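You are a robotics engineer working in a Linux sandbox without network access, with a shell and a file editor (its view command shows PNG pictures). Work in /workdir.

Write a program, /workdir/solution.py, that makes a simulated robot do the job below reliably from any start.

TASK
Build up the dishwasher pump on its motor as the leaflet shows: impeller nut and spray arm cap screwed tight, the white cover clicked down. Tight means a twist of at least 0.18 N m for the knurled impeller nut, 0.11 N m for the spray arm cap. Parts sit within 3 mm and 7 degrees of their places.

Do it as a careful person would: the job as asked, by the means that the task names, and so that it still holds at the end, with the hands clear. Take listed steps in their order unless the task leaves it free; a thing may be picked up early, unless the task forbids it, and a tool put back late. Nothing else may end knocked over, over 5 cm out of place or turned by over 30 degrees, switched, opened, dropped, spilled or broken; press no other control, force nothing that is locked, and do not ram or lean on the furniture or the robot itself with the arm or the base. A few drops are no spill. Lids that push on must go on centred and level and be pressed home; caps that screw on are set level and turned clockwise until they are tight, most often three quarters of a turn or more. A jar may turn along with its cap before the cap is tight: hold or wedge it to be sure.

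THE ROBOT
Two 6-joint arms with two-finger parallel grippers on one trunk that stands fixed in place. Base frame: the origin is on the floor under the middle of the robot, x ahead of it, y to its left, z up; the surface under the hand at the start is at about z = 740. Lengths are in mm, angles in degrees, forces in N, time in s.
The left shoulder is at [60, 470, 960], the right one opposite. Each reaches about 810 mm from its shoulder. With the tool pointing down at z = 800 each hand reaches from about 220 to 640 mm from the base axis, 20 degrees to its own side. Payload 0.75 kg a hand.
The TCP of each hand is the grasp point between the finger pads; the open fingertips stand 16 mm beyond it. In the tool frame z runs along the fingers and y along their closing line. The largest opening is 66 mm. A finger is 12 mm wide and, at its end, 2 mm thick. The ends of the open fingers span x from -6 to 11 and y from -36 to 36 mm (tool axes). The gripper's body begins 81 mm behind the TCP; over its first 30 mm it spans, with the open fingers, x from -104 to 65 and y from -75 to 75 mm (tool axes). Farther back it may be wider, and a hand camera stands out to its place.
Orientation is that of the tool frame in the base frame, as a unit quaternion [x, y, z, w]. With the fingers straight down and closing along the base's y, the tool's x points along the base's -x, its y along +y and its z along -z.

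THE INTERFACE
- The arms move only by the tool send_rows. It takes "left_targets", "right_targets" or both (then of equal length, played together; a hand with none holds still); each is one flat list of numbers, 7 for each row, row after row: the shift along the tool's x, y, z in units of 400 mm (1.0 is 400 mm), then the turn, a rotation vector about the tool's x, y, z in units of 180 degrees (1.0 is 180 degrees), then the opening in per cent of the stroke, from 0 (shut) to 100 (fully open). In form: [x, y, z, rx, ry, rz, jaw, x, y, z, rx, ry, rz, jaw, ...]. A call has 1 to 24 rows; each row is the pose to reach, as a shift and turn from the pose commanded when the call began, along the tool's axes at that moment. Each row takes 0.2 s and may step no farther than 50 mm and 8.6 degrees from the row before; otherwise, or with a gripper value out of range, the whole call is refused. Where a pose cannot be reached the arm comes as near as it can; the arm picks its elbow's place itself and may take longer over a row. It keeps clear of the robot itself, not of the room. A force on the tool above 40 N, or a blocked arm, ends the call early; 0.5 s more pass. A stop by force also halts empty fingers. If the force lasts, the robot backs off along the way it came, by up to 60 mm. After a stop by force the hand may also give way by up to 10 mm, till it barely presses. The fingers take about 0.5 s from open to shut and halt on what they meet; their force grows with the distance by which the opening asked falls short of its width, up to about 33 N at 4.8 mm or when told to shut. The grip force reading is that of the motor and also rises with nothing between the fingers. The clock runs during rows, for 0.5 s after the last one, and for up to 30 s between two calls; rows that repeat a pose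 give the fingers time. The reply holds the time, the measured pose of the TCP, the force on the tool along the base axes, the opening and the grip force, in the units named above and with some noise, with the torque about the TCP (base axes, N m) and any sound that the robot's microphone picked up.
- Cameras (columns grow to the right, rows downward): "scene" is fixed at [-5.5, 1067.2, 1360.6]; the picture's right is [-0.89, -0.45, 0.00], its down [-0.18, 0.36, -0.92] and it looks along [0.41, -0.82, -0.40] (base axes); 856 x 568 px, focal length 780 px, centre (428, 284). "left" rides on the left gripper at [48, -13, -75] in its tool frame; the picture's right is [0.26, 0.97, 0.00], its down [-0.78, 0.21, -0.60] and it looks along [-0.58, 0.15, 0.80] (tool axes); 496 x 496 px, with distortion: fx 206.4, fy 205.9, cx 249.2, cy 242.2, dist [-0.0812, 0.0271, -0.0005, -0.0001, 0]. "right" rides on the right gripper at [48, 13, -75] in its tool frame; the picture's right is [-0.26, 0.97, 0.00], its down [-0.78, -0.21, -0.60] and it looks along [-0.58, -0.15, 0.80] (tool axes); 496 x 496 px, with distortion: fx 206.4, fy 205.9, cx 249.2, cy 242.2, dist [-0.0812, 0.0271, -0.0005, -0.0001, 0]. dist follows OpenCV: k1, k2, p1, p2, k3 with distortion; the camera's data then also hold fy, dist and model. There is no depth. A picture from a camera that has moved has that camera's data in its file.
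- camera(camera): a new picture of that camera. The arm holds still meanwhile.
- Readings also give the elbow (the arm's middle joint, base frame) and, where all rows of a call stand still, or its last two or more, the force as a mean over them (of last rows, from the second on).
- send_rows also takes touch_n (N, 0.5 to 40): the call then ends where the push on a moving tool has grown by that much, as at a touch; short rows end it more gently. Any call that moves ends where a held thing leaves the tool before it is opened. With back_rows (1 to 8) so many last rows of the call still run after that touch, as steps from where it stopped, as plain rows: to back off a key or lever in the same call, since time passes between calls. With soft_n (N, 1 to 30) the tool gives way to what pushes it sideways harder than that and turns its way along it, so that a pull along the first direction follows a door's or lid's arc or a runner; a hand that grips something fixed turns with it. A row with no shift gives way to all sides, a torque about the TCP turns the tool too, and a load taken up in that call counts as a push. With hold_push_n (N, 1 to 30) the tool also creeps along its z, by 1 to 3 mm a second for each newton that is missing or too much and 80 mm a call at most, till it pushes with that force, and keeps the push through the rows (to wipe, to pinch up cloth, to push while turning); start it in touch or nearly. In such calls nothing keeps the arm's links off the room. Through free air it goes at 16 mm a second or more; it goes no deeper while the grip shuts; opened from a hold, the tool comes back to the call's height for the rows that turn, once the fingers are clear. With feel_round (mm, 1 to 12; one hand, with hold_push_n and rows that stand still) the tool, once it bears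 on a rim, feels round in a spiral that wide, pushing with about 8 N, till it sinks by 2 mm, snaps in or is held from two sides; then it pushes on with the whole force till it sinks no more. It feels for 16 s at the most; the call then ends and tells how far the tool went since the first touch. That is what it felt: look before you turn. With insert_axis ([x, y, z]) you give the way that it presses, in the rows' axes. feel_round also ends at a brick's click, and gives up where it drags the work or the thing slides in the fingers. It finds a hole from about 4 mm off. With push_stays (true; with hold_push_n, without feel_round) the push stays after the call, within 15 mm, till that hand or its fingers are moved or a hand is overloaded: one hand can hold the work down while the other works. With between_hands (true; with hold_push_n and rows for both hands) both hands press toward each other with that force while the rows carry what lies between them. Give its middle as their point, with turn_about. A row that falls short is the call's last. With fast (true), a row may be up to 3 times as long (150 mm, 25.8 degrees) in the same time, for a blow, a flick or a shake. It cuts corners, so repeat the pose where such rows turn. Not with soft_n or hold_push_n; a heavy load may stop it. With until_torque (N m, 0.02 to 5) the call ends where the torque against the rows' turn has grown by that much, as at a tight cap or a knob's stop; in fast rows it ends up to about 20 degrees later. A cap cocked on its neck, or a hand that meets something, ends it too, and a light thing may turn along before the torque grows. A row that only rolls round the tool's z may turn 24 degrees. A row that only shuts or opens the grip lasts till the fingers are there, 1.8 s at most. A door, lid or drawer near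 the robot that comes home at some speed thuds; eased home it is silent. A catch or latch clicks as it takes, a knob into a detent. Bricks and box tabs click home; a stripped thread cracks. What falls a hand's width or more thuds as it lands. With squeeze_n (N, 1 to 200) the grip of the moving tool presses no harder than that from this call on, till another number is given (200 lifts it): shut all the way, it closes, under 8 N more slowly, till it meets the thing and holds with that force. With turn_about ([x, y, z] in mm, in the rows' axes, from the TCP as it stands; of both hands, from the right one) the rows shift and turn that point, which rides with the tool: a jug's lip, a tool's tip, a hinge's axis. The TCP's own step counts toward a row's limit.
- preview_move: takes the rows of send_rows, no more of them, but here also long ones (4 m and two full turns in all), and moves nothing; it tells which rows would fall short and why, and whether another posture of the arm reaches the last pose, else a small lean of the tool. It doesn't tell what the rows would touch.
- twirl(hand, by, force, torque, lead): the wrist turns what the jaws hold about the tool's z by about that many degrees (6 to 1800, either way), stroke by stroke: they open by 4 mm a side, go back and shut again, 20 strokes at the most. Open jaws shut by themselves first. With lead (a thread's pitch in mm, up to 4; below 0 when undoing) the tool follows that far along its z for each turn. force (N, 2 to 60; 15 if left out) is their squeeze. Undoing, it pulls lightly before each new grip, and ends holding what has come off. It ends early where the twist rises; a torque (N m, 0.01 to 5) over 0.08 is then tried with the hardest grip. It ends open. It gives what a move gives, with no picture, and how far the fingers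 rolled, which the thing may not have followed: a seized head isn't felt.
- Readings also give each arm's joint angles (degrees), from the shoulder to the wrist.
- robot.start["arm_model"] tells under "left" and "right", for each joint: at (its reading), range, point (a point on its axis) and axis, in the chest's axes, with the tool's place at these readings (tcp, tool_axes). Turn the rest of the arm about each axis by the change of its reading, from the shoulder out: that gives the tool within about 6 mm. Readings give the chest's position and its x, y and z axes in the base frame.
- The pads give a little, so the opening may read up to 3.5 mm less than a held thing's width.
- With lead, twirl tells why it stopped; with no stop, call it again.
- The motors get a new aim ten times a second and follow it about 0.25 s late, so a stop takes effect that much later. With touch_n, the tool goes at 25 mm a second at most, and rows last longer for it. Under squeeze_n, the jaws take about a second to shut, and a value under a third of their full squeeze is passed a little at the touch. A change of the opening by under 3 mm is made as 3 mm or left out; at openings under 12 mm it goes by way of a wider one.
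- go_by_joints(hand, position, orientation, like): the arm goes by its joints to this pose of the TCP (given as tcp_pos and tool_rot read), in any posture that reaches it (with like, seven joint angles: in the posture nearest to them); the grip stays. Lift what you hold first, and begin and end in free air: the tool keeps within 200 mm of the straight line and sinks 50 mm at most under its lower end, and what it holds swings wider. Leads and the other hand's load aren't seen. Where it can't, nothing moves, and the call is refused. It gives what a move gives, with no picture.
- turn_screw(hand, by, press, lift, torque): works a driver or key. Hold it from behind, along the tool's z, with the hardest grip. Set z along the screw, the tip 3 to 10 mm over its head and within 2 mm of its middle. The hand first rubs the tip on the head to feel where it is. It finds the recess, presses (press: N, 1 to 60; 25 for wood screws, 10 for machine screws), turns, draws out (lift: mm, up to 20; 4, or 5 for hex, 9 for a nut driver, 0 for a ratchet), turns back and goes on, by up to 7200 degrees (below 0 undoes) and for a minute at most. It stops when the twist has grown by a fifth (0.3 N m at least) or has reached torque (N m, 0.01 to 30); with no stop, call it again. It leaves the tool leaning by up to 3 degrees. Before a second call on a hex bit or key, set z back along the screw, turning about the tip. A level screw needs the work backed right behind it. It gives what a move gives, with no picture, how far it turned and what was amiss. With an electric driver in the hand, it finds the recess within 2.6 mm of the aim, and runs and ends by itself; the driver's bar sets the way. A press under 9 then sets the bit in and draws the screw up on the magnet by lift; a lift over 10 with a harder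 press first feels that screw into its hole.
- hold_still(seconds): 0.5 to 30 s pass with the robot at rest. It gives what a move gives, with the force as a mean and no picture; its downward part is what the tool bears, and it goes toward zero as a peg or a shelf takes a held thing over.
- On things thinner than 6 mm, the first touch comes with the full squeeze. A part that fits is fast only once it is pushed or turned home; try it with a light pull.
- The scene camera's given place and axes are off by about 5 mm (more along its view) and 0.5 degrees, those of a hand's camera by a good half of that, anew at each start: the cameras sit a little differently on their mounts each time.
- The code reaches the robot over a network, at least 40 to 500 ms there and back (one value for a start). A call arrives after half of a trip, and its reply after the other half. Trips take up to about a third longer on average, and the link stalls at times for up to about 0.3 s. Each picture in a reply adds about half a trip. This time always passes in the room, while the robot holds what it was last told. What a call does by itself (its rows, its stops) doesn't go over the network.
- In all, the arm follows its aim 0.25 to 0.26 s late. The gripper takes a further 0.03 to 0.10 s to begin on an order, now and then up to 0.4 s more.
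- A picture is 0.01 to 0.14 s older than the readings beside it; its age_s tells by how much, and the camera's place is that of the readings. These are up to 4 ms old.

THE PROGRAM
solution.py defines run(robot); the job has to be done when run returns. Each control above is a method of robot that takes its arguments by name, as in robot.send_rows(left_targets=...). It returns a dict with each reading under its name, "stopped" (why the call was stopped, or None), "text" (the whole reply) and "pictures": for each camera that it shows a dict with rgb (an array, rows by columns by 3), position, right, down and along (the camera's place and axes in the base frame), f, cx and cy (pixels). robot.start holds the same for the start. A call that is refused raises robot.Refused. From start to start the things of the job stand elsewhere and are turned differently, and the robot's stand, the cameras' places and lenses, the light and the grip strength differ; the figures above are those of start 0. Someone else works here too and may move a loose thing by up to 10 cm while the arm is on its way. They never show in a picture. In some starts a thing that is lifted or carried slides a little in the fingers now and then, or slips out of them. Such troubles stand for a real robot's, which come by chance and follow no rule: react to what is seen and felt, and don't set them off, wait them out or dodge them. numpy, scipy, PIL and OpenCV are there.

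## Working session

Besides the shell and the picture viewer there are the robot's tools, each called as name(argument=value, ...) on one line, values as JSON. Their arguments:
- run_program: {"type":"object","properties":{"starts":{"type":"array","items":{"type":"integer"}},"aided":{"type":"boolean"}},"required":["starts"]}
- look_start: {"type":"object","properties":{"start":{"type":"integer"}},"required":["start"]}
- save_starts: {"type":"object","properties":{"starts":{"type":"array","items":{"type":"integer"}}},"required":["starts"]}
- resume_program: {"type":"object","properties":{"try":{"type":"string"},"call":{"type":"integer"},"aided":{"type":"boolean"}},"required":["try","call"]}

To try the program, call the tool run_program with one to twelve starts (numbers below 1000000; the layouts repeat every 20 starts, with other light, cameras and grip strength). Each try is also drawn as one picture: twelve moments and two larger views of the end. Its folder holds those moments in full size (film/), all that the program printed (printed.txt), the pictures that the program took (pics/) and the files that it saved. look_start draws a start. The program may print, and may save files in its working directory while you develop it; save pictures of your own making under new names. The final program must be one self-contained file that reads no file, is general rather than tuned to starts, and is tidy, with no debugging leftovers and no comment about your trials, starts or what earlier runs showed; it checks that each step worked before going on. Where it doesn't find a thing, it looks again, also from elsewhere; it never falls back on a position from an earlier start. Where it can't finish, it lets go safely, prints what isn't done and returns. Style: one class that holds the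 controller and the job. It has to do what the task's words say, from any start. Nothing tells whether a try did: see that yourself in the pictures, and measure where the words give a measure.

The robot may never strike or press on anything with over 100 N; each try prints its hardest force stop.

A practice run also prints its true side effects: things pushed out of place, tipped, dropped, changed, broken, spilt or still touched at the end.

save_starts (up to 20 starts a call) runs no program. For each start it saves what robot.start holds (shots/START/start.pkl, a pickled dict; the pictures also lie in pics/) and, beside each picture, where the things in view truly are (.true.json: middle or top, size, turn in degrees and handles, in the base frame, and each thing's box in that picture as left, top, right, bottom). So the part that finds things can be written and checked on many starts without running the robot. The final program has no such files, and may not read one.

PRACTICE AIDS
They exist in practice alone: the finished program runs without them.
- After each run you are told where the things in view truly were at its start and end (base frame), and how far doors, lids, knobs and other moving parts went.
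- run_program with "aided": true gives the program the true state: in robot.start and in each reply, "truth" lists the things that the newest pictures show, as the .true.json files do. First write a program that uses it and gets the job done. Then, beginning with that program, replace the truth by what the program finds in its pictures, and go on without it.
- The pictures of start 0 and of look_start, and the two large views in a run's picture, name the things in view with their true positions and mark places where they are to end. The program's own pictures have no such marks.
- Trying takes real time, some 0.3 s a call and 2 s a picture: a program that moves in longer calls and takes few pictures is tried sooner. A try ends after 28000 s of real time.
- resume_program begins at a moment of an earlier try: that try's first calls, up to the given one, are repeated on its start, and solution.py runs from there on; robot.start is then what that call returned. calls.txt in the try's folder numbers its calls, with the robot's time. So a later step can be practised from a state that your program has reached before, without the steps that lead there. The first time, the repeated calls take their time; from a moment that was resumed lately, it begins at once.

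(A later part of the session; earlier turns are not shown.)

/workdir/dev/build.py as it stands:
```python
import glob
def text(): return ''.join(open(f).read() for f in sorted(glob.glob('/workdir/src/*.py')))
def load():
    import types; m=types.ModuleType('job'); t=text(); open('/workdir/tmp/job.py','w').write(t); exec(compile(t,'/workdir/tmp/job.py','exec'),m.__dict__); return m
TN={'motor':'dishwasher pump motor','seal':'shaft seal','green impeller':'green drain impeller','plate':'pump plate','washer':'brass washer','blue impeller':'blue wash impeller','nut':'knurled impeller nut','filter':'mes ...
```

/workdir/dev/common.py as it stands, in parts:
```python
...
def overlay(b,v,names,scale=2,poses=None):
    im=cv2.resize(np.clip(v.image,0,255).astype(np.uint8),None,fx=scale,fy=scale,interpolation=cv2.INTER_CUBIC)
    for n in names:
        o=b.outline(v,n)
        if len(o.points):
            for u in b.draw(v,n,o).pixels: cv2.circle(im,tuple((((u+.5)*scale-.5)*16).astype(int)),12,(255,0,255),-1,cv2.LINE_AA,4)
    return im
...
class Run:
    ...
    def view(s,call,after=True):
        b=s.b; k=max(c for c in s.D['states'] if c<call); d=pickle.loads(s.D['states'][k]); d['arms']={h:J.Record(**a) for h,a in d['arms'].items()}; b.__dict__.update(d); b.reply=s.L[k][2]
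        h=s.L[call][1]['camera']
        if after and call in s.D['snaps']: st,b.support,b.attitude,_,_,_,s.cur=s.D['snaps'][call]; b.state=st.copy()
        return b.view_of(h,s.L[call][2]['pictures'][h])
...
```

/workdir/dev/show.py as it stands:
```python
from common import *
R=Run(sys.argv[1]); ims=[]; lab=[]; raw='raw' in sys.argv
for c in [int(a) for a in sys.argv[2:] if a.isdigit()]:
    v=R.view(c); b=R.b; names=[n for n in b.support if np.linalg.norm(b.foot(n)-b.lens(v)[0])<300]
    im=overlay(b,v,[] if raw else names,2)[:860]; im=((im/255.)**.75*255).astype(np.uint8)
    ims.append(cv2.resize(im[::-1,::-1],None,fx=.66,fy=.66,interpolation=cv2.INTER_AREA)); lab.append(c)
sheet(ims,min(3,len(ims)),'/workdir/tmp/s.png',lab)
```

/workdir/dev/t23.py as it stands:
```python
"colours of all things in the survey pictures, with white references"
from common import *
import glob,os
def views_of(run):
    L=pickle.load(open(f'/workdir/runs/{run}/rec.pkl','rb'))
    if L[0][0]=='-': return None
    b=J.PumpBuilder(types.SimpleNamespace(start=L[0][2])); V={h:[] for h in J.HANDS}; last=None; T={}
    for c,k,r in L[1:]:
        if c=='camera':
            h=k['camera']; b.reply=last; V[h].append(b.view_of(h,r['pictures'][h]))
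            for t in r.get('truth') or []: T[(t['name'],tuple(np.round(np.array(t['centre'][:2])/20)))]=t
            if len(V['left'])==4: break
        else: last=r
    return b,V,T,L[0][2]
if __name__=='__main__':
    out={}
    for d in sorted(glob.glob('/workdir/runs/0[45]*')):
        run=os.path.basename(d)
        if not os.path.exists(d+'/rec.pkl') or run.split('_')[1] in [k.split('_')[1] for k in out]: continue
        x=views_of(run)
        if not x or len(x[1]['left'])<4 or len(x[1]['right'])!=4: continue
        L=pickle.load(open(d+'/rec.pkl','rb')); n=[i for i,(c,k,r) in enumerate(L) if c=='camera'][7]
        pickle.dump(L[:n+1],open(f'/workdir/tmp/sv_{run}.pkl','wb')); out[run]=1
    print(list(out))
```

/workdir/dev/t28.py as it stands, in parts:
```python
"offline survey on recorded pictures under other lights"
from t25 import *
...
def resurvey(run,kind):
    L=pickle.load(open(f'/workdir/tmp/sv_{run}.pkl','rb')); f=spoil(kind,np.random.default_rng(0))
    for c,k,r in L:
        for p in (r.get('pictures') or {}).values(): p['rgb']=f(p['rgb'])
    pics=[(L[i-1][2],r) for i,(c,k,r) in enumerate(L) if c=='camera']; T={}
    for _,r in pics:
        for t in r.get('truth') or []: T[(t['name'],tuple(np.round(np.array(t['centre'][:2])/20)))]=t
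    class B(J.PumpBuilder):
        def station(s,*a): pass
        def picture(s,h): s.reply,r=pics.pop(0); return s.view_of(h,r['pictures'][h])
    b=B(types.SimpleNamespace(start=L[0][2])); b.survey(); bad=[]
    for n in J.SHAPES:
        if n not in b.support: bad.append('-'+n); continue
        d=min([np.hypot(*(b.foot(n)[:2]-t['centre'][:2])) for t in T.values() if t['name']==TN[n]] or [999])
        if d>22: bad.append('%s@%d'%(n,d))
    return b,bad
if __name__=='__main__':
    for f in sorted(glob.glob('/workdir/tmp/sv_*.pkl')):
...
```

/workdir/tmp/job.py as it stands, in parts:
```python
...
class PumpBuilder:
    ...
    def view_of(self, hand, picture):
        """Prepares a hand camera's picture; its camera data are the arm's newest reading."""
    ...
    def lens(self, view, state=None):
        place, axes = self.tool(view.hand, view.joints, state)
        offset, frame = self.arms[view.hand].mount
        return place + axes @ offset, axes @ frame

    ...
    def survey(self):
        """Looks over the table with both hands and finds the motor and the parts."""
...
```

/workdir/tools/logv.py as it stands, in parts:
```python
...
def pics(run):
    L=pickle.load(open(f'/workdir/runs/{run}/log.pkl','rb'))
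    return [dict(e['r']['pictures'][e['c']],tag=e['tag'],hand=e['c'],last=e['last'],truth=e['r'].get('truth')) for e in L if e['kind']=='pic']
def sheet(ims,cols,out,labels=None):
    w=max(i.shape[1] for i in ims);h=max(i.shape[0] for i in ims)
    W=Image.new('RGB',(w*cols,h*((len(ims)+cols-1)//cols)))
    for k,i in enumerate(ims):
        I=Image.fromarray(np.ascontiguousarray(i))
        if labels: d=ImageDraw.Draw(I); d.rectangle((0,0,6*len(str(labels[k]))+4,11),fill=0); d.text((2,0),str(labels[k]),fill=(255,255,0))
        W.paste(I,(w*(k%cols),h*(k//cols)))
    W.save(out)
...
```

```bash
cd /workdir/dev; export OMP_NUM_THREADS=1; python t23.py >/dev/null; sed -i "s#runs/0\[45\]\*#runs/0[4-9]*#" t23.py; python t23.py | tail -c 200; python - <<'E'
import pickle,numpy as np,glob
np.set_printoptions(precision=1,suppress=True)
for d in sorted(glob.glob('/workdir/runs/060*')):
    m=pickle.load(open(d+'/dbg.pkl','rb'))['mounts']
    print(d[-11:],m['left'][0]-[48.15,-12.9,-74.4],m['right'][0]-[48.15,12.9,-74.4])
E
rm -f ../tmp/s.png; python t25.py 060_start921 right
```

```text
057_start80', '057_start84', '057_start89', '057_start91', '057_start93', '057_start94', '057_start98', '060_start904', '060_start908', '060_start910', '060_start921', '060_start932', '060_start935']
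60_start904 [ 3.8  1.4 -8. ] [-0.7 -3.9  1.1]
60_start908 [ 3.1 -1.6 -1.9] [-0.9  2.7 -1.3]
60_start910 [-1.6  1.6 -1.3] [ 1.5 -2.5  1. ]
60_start921 [-1.6 -0.8 -0.2] [ 0.7  1.  -5.6]
060_start93 [ 0.2 -0.8 -4.1] [ 0.6 -1.6 -0. ]
60_start932 [ 0.6 -0.7 -0.4] [-3.4 -1.3 10.3]
60_start935 [-0.5  0.2  2.8] [-0.3 -3.5  0.6]
060_start94 [ 1.   1.9 -5.7] [ 0.9 -1.1  1.2]
[ 0.91  0.72 -5.23] [ 47.97  13.2  -74.78]
```

View /workdir/tmp/s.png

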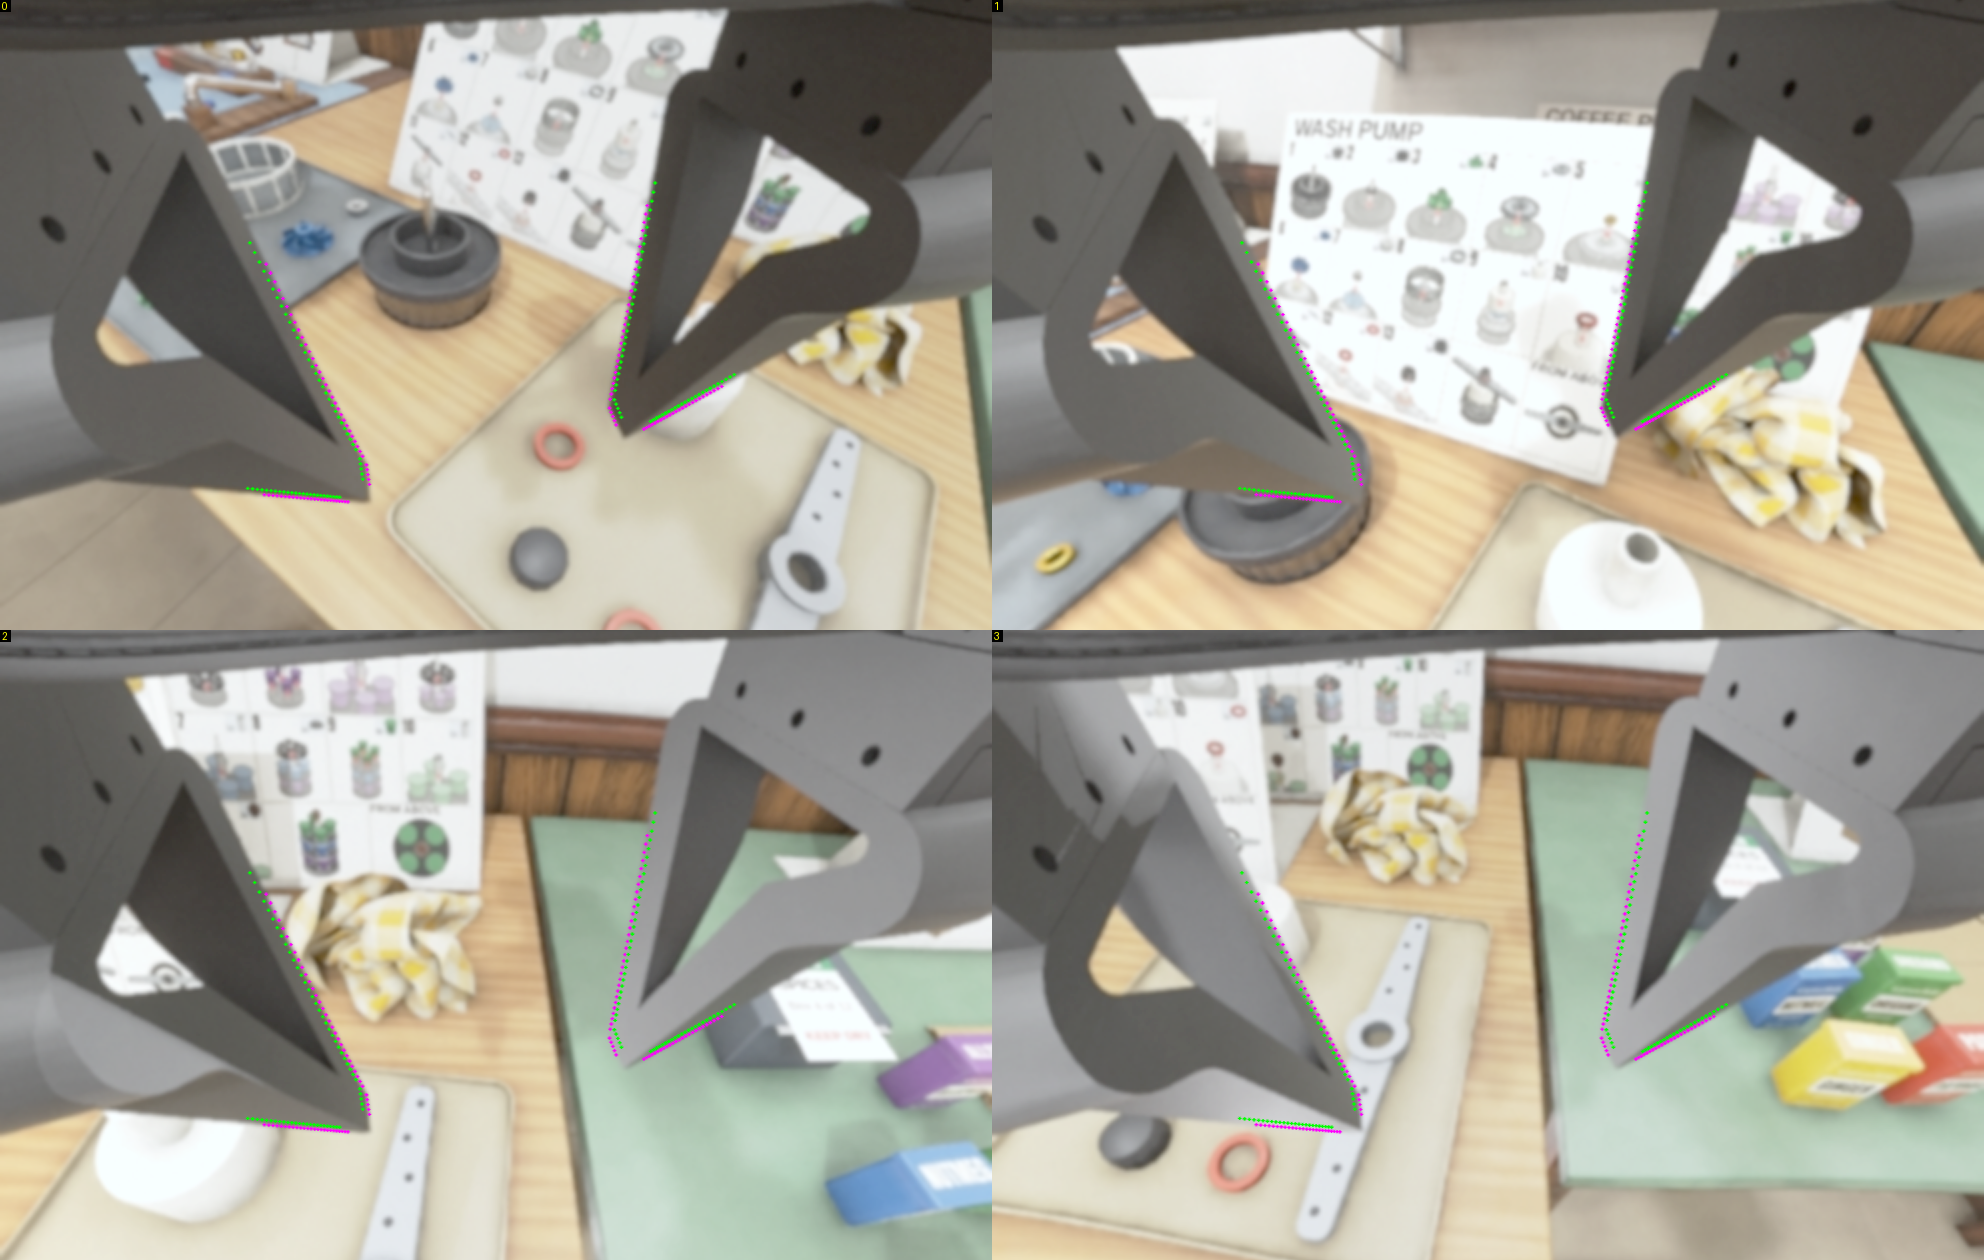

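```bash
cd /workdir/dev; export OMP_NUM_THREADS=1; rm -f ../tmp/s.png; python show.py 060_start921 533 538 543 567 593 631; cat > t29.py <<'E'
from common import *
R=Run(sys.argv[1])
last=None
for c in sorted(R.D['states']):
    if c>int(sys.argv[2]): break
    d=pickle.loads(R.D['states'][c]); s=d['state'][d['slot'][sys.argv[3]]]; sd=np.sqrt(np.diag(d['cov']))[d['slot'][sys.argv[3]]]
    if last is None or np.abs(s-last)[:11].max()>.25: print(c,s[:11].round(1),'sd',sd[:9].round(1)); last=s
E
python t29.py 060_start921 740 right
```

```text
1 [0. 0. 0. 0. 0. 0. 0. 0. 0. 0. 0.] sd [1.  1.  1.  3.5 2.  2.  4.  4.  3. ]
15 [ 0.2  0.9  0.1 -6.6 -1.  -0.3 -0.3  0.2 -1.  -0.1  0.6] sd [0.7 0.6 0.7 0.4 0.5 0.3 3.9 3.9 2.7]
29 [ 1.9  1.  -0.  -6.4 -1.1 -0.4 -3.6  4.4 -0.2 -0.3  0.5] sd [0.4 0.6 0.6 0.4 0.5 0.3 3.7 3.3 2.7]
34 [ 2.4  0.6  0.4 -6.1 -1.3 -0.7 -3.3  2.4 -0.3 -0.4  0.3] sd [0.4 0.6 0.6 0.4 0.5 0.3 3.7 3.2 2.7]
85 [ 2.4  0.5  0.5 -6.1 -1.3 -0.7 -4.1  3.3 -0.5 -0.5  0.2] sd [0.3 0.6 0.6 0.4 0.5 0.3 3.3 3.  2.6]
126 [ 2.2  0.4  0.7 -5.9 -1.3 -0.8 -3.6  3.5 -0.8 -0.6  0.1] sd [0.3 0.6 0.6 0.4 0.5 0.3 3.3 3.  2.6]
135 [ 2.2  0.3  0.7 -5.9 -1.2 -0.9 -3.6  3.8 -0.9 -0.6  0.1] sd [0.3 0.6 0.6 0.4 0.5 0.3 3.3 3.  2.6]
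173 [ 2.2  0.3  0.7 -5.8 -1.2 -0.9 -3.5  4.  -0.9 -0.6  0.1] sd [0.3 0.6 0.6 0.4 0.5 0.3 3.3 3.  2.6]
206 [ 2.1  0.2  0.6 -5.8 -1.1 -0.9 -3.4  4.3 -1.1 -0.7  0.1] sd [0.3 0.6 0.6 0.4 0.5 0.3 3.3 3.  2.6]
254 [ 2.1  0.2  0.6 -5.8 -1.1 -0.9 -3.7  4.4 -1.1 -0.7  0.1] sd [0.3 0.6 0.6 0.4 0.5 0.3 3.3 3.  2.6]
362 [ 2.   0.2  0.6 -5.7 -1.1 -0.9 -3.6  4.7 -1.2 -0.7  0.1] sd [0.3 0.6 0.6 0.4 0.5 0.3 3.3 3.  2.6]
525 [ 1.8  0.3  0.5 -5.5 -1.1 -0.9 -3.8  5.1  0.9 -0.9  0.2] sd [0.3 0.5 0.6 0.4 0.4 0.3 3.3 3.  2.6]
534 [ 1.8  0.2  0.4 -5.4 -1.1 -0.9 -3.9  4.7  0.4 -1.   0.1] sd [0.3 0.5 0.6 0.3 0.4 0.3 3.3 2.9 2.5]
546 [ 1.8  0.3  0.2 -5.2 -1.  -0.9 -3.9  4.4  0.2 -1.1  0. ] sd [0.3 0.5 0.6 0.3 0.4 0.3 3.3 2.9 2.5]
551 [ 1.8  0.2  0.3 -5.3 -1.  -0.9 -3.9  4.7 -0.  -1.1  0. ] sd [0.3 0.5 0.6 0.3 0.4 0.3 3.3 2.9 2.5]
568 [ 1.7  0.9 -0.4 -4.7 -0.7 -1.  -3.8  3.9  0.8 -1.5 -0.5] sd [0.3 0.5 0.5 0.2 0.4 0.2 3.3 2.8 2.5]
570 [ 1.7  0.9  0.4 -4.9 -1.3 -1.  -3.8  4.6  2.7 -1.3 -0.5] sd [0.3 0.5 0.4 0.2 0.4 0.2 3.3 2.8 2.4]
574 [ 1.6  0.9  0.6 -4.8 -1.3 -1.1 -3.4  5.8  4.8 -1.3 -0.4] sd [0.3 0.4 0.4 0.2 0.3 0.2 3.3 2.8 2.1]
576 [ 1.6  0.8  0.5 -4.8 -1.2 -1.1 -3.3  5.5  4.7 -1.3 -0.4] sd [0.3 0.4 0.4 0.2 0.3 0.2 3.3 2.8 2.1]
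584 [ 1.6  0.8  0.5 -4.8 -1.2 -1.1 -3.1  5.9  5.  -1.3 -0.3] sd [0.3 0.4 0.4 0.2 0.3 0.2 3.3 2.8 2.1]
594 [ 1.6  0.8  0.6 -4.8 -1.3 -1.1 -3.   5.7  5.5 -1.2 -0.3] sd [0.3 0.4 0.4 0.2 0.3 0.2 3.3 2.8 2.1]
606 [ 1.5  0.8  0.6 -4.8 -1.3 -1.1 -2.8  6.1  5.4 -1.2 -0.3] sd [0.3 0.4 0.4 0.2 0.3 0.2 3.3 2.7 2.1]
627 [ 1.5  0.7  0.7 -4.8 -1.2 -1.1 -2.8  6.7  4.6 -1.2 -0.4] sd [0.3 0.4 0.4 0.1 0.2 0.2 3.3 2.7 1.8]
632 [ 1.4  0.7  0.8 -4.8 -1.1 -1.2 -2.6  7.6  3.8 -1.1 -0.4] sd [0.3 0.4 0.4 0.1 0.2 0.2 3.3 2.7 1.6]
649 [ 1.4  0.5  0.8 -4.7 -0.9 -1.4 -2.6  7.3  2.9 -1.1 -0.5] sd [0.3 0.4 0.3 0.1 0.2 0.2 3.2 2.6 1.6]
653 [ 1.4  0.4  0.9 -4.7 -0.9 -1.4 -2.8  7.6  2.1 -1.1 -0.5] sd [0.3 0.4 0.3 0.1 0.2 0.2 3.2 2.6 1.5]
658 [ 1.3  0.4  1.  -4.7 -0.9 -1.4 -2.7  8.   2.4 -1.1 -0.5] sd [0.3 0.4 0.3 0.1 0.2 0.2 3.2 2.6 1.4]
676 [ 1.4  0.4  1.  -4.6 -0.9 -1.5 -2.7  7.7  2.2 -1.  -0.5] sd [0.3 0.4 0.3 0.1 0.2 0.2 3.2 2.6 1.4]
681 [ 1.3  0.4  1.  -4.6 -0.8 -1.6 -2.7  8.   1.6 -1.  -0.6] sd [0.3 0.4 0.3 0.1 0.1 0.2 3.2 2.6 1.4]
686 [ 1.3  0.4  1.1 -4.6 -0.8 -1.6 -2.4  8.5  1.2 -0.9 -0.7] sd [0.3 0.4 0.3 0.1 0.1 0.2 3.2 2.6 1.3]
713 [ 1.3  0.4  1.2 -4.6 -0.8 -1.6 -2.3  8.6  0.9 -0.9 -0.7] sd [0.3 0.4 0.3 0.1 0.1 0.2 3.2 2.6 1.3]
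```

View /workdir/tmp/s.png

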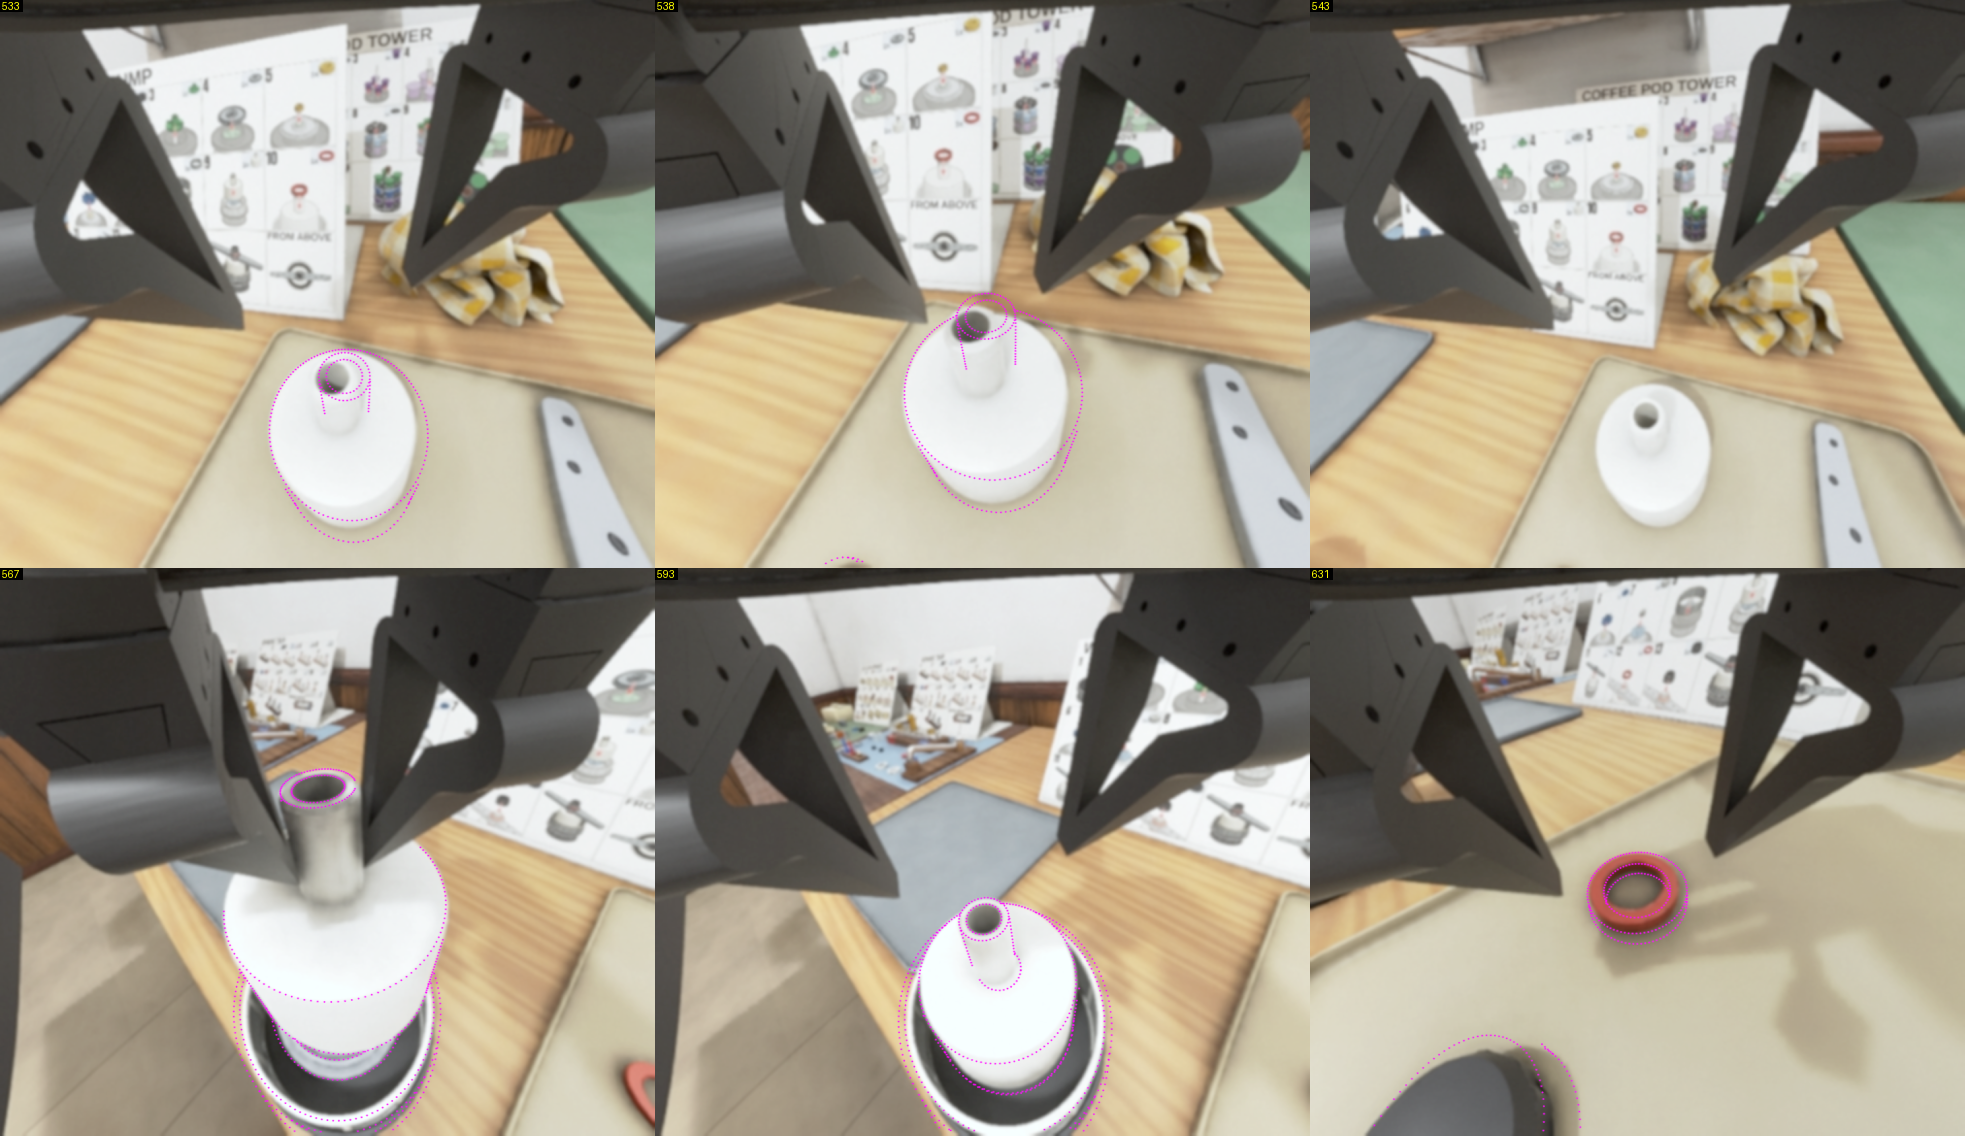

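```bash
cd /workdir/dev; export OMP_NUM_THREADS=1; rm -f ../tmp/s.png; cat > t30.py <<'E'
from t28 import *
def resurvey2(run,verbose=True):
    L=pickle.load(open(f'/workdir/tmp/sv_{run}.pkl','rb')); pics=[(L[i-1][2],r) for i,(c,k,r) in enumerate(L) if c=='camera']; V=[]
    class B(J.PumpBuilder):
        def station(s,*a): pass
        def picture(s,h): s.reply,r=pics.pop(0); V.append(s.view_of(h,r['pictures'][h])); return V[-1]
        def measure(s,view,names=None,**k):
            f=super().measure(view,names,**k)
            if verbose and view.hand==verbose: print([v is view for v in V].index(True),{n[:7]:round(float(x),2) for n,x in f.items()},s.state[s.slot[view.hand]][:11].round(1),'lens z %.1f'%s.lens(V[3 if verbose=='right' else 7])[0][2])
            return f
    b=B(types.SimpleNamespace(start=L[0][2])); b.survey(); return b,V
if __name__=='__main__':
    b,V=resurvey2(sys.argv[1],sys.argv[2]); V=[v for v in V if v.hand==sys.argv[2]]
    sheet([overlay(b,v,list(b.support))[::-1,::-1][330:] for v in V],2,'/workdir/tmp/s.png',list(range(4)))
E
python t30.py 060_start921 right
```

```text
1 {'lower r': 0.81} [ 0.1  1.   0.7 -1.9  1.7 -0.2  0.1  0.3 -0.5 -0.2  0.2] lens z 1032.3
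0 {'lower r': 0.71} [ 0.2  1.1  0.2 -6.5 -0.4 -0.7 -0.2  0.4 -0.5 -0.   0.3] lens z 1031.3
2 {'lower r': 0.18} [ 0.2  1.1  0.2 -6.5 -0.4 -0.7 -0.2  0.4 -0.5 -0.   0.3] lens z 1031.3
3 {} [ 0.2  1.1  0.2 -6.5 -0.4 -0.7 -0.2  0.4 -0.5 -0.   0.3] lens z 1031.3
0 {'upper r': 0.72} [ 0.2  1.1  0.4 -6.7 -0.6 -0.6 -0.3  0.4 -1.  -0.1  0.2] lens z 1030.2
1 {} [ 0.2  1.1  0.4 -6.7 -0.6 -0.6 -0.3  0.4 -1.  -0.1  0.2] lens z 1030.3
2 {} [ 0.2  1.1  0.4 -6.7 -0.6 -0.6 -0.3  0.4 -1.  -0.1  0.2] lens z 1030.4
3 {} [ 0.2  1.1  0.4 -6.7 -0.6 -0.6 -0.3  0.4 -1.  -0.1  0.2] lens z 1030.4
1 {'cover': 0.5} [ 0.3  0.9  0.6 -7.  -1.2 -0.5 -0.4  0.4 -1.3 -0.3  0.1] lens z 1029.8
0 {} [ 0.3  0.9  0.6 -7.  -1.2 -0.5 -0.4  0.4 -1.3 -0.3  0.1] lens z 1029.8
2 {} [ 0.3  0.9  0.6 -7.  -1.2 -0.5 -0.4  0.4 -1.3 -0.3  0.1] lens z 1029.9
3 {} [ 0.3  0.9  0.6 -7.  -1.2 -0.5 -0.4  0.4 -1.3 -0.3  0.1] lens z 1029.9
0 {'spray a': 0.66} [ 0.6  0.9  0.5 -6.5 -1.2 -0.8 -0.2  0.1 -1.5 -0.3  0.2] lens z 1029.4
1 {} [ 0.6  0.9  0.5 -6.5 -1.2 -0.8 -0.2  0.1 -1.5 -0.3  0.2] lens z 1029.6
2 {'spray a': 0.21} [ 0.6  0.9  0.5 -6.5 -1.2 -0.8 -0.2  0.1 -1.5 -0.3  0.2] lens z 1029.6
3 {'spray a': 0.21} [ 0.6  0.9  0.5 -6.5 -1.2 -0.8 -0.2  0.1 -1.5 -0.3  0.2] lens z 1029.6
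0 {'cap': 0.66} [ 0.6  0.9  0.4 -6.4 -1.1 -0.8 -0.2  0.1 -0.9 -0.2  0.3] lens z 1030.5
1 {} [ 0.6  0.9  0.4 -6.4 -1.1 -0.8 -0.2  0.1 -0.9 -0.2  0.3] lens z 1030.4
2 {} [ 0.6  0.9  0.4 -6.4 -1.1 -0.8 -0.2  0.1 -0.9 -0.2  0.3] lens z 1030.3
3 {} [ 0.6  0.9  0.4 -6.4 -1.1 -0.8 -0.2  0.1 -0.9 -0.2  0.3] lens z 1030.3
0 {'lower r': 0.72, 'upper r': 0.72, 'spray a': 0.65, 'cap': 0.67} [ 0.4  0.9  0.1 -6.4 -1.  -0.6 -0.2  0.1 -0.6 -0.1  0.5] lens z 1030.7
1 {'lower r': 0.79, 'cover': 0.47} [ 0.2  0.9  0.1 -6.6 -1.  -0.3 -0.3  0.2 -1.  -0.1  0.6] lens z 1030.1
2 {'lower r': 0.16, 'spray a': 0.14} [ 0.2  0.9  0.1 -6.6 -1.  -0.3 -0.3  0.2 -1.  -0.1  0.6] lens z 1030.1
3 {'spray a': 0.19} [ 0.2  0.9  0.1 -6.6 -1.  -0.3 -0.3  0.2 -1.  -0.1  0.6] lens z 1030.1
```

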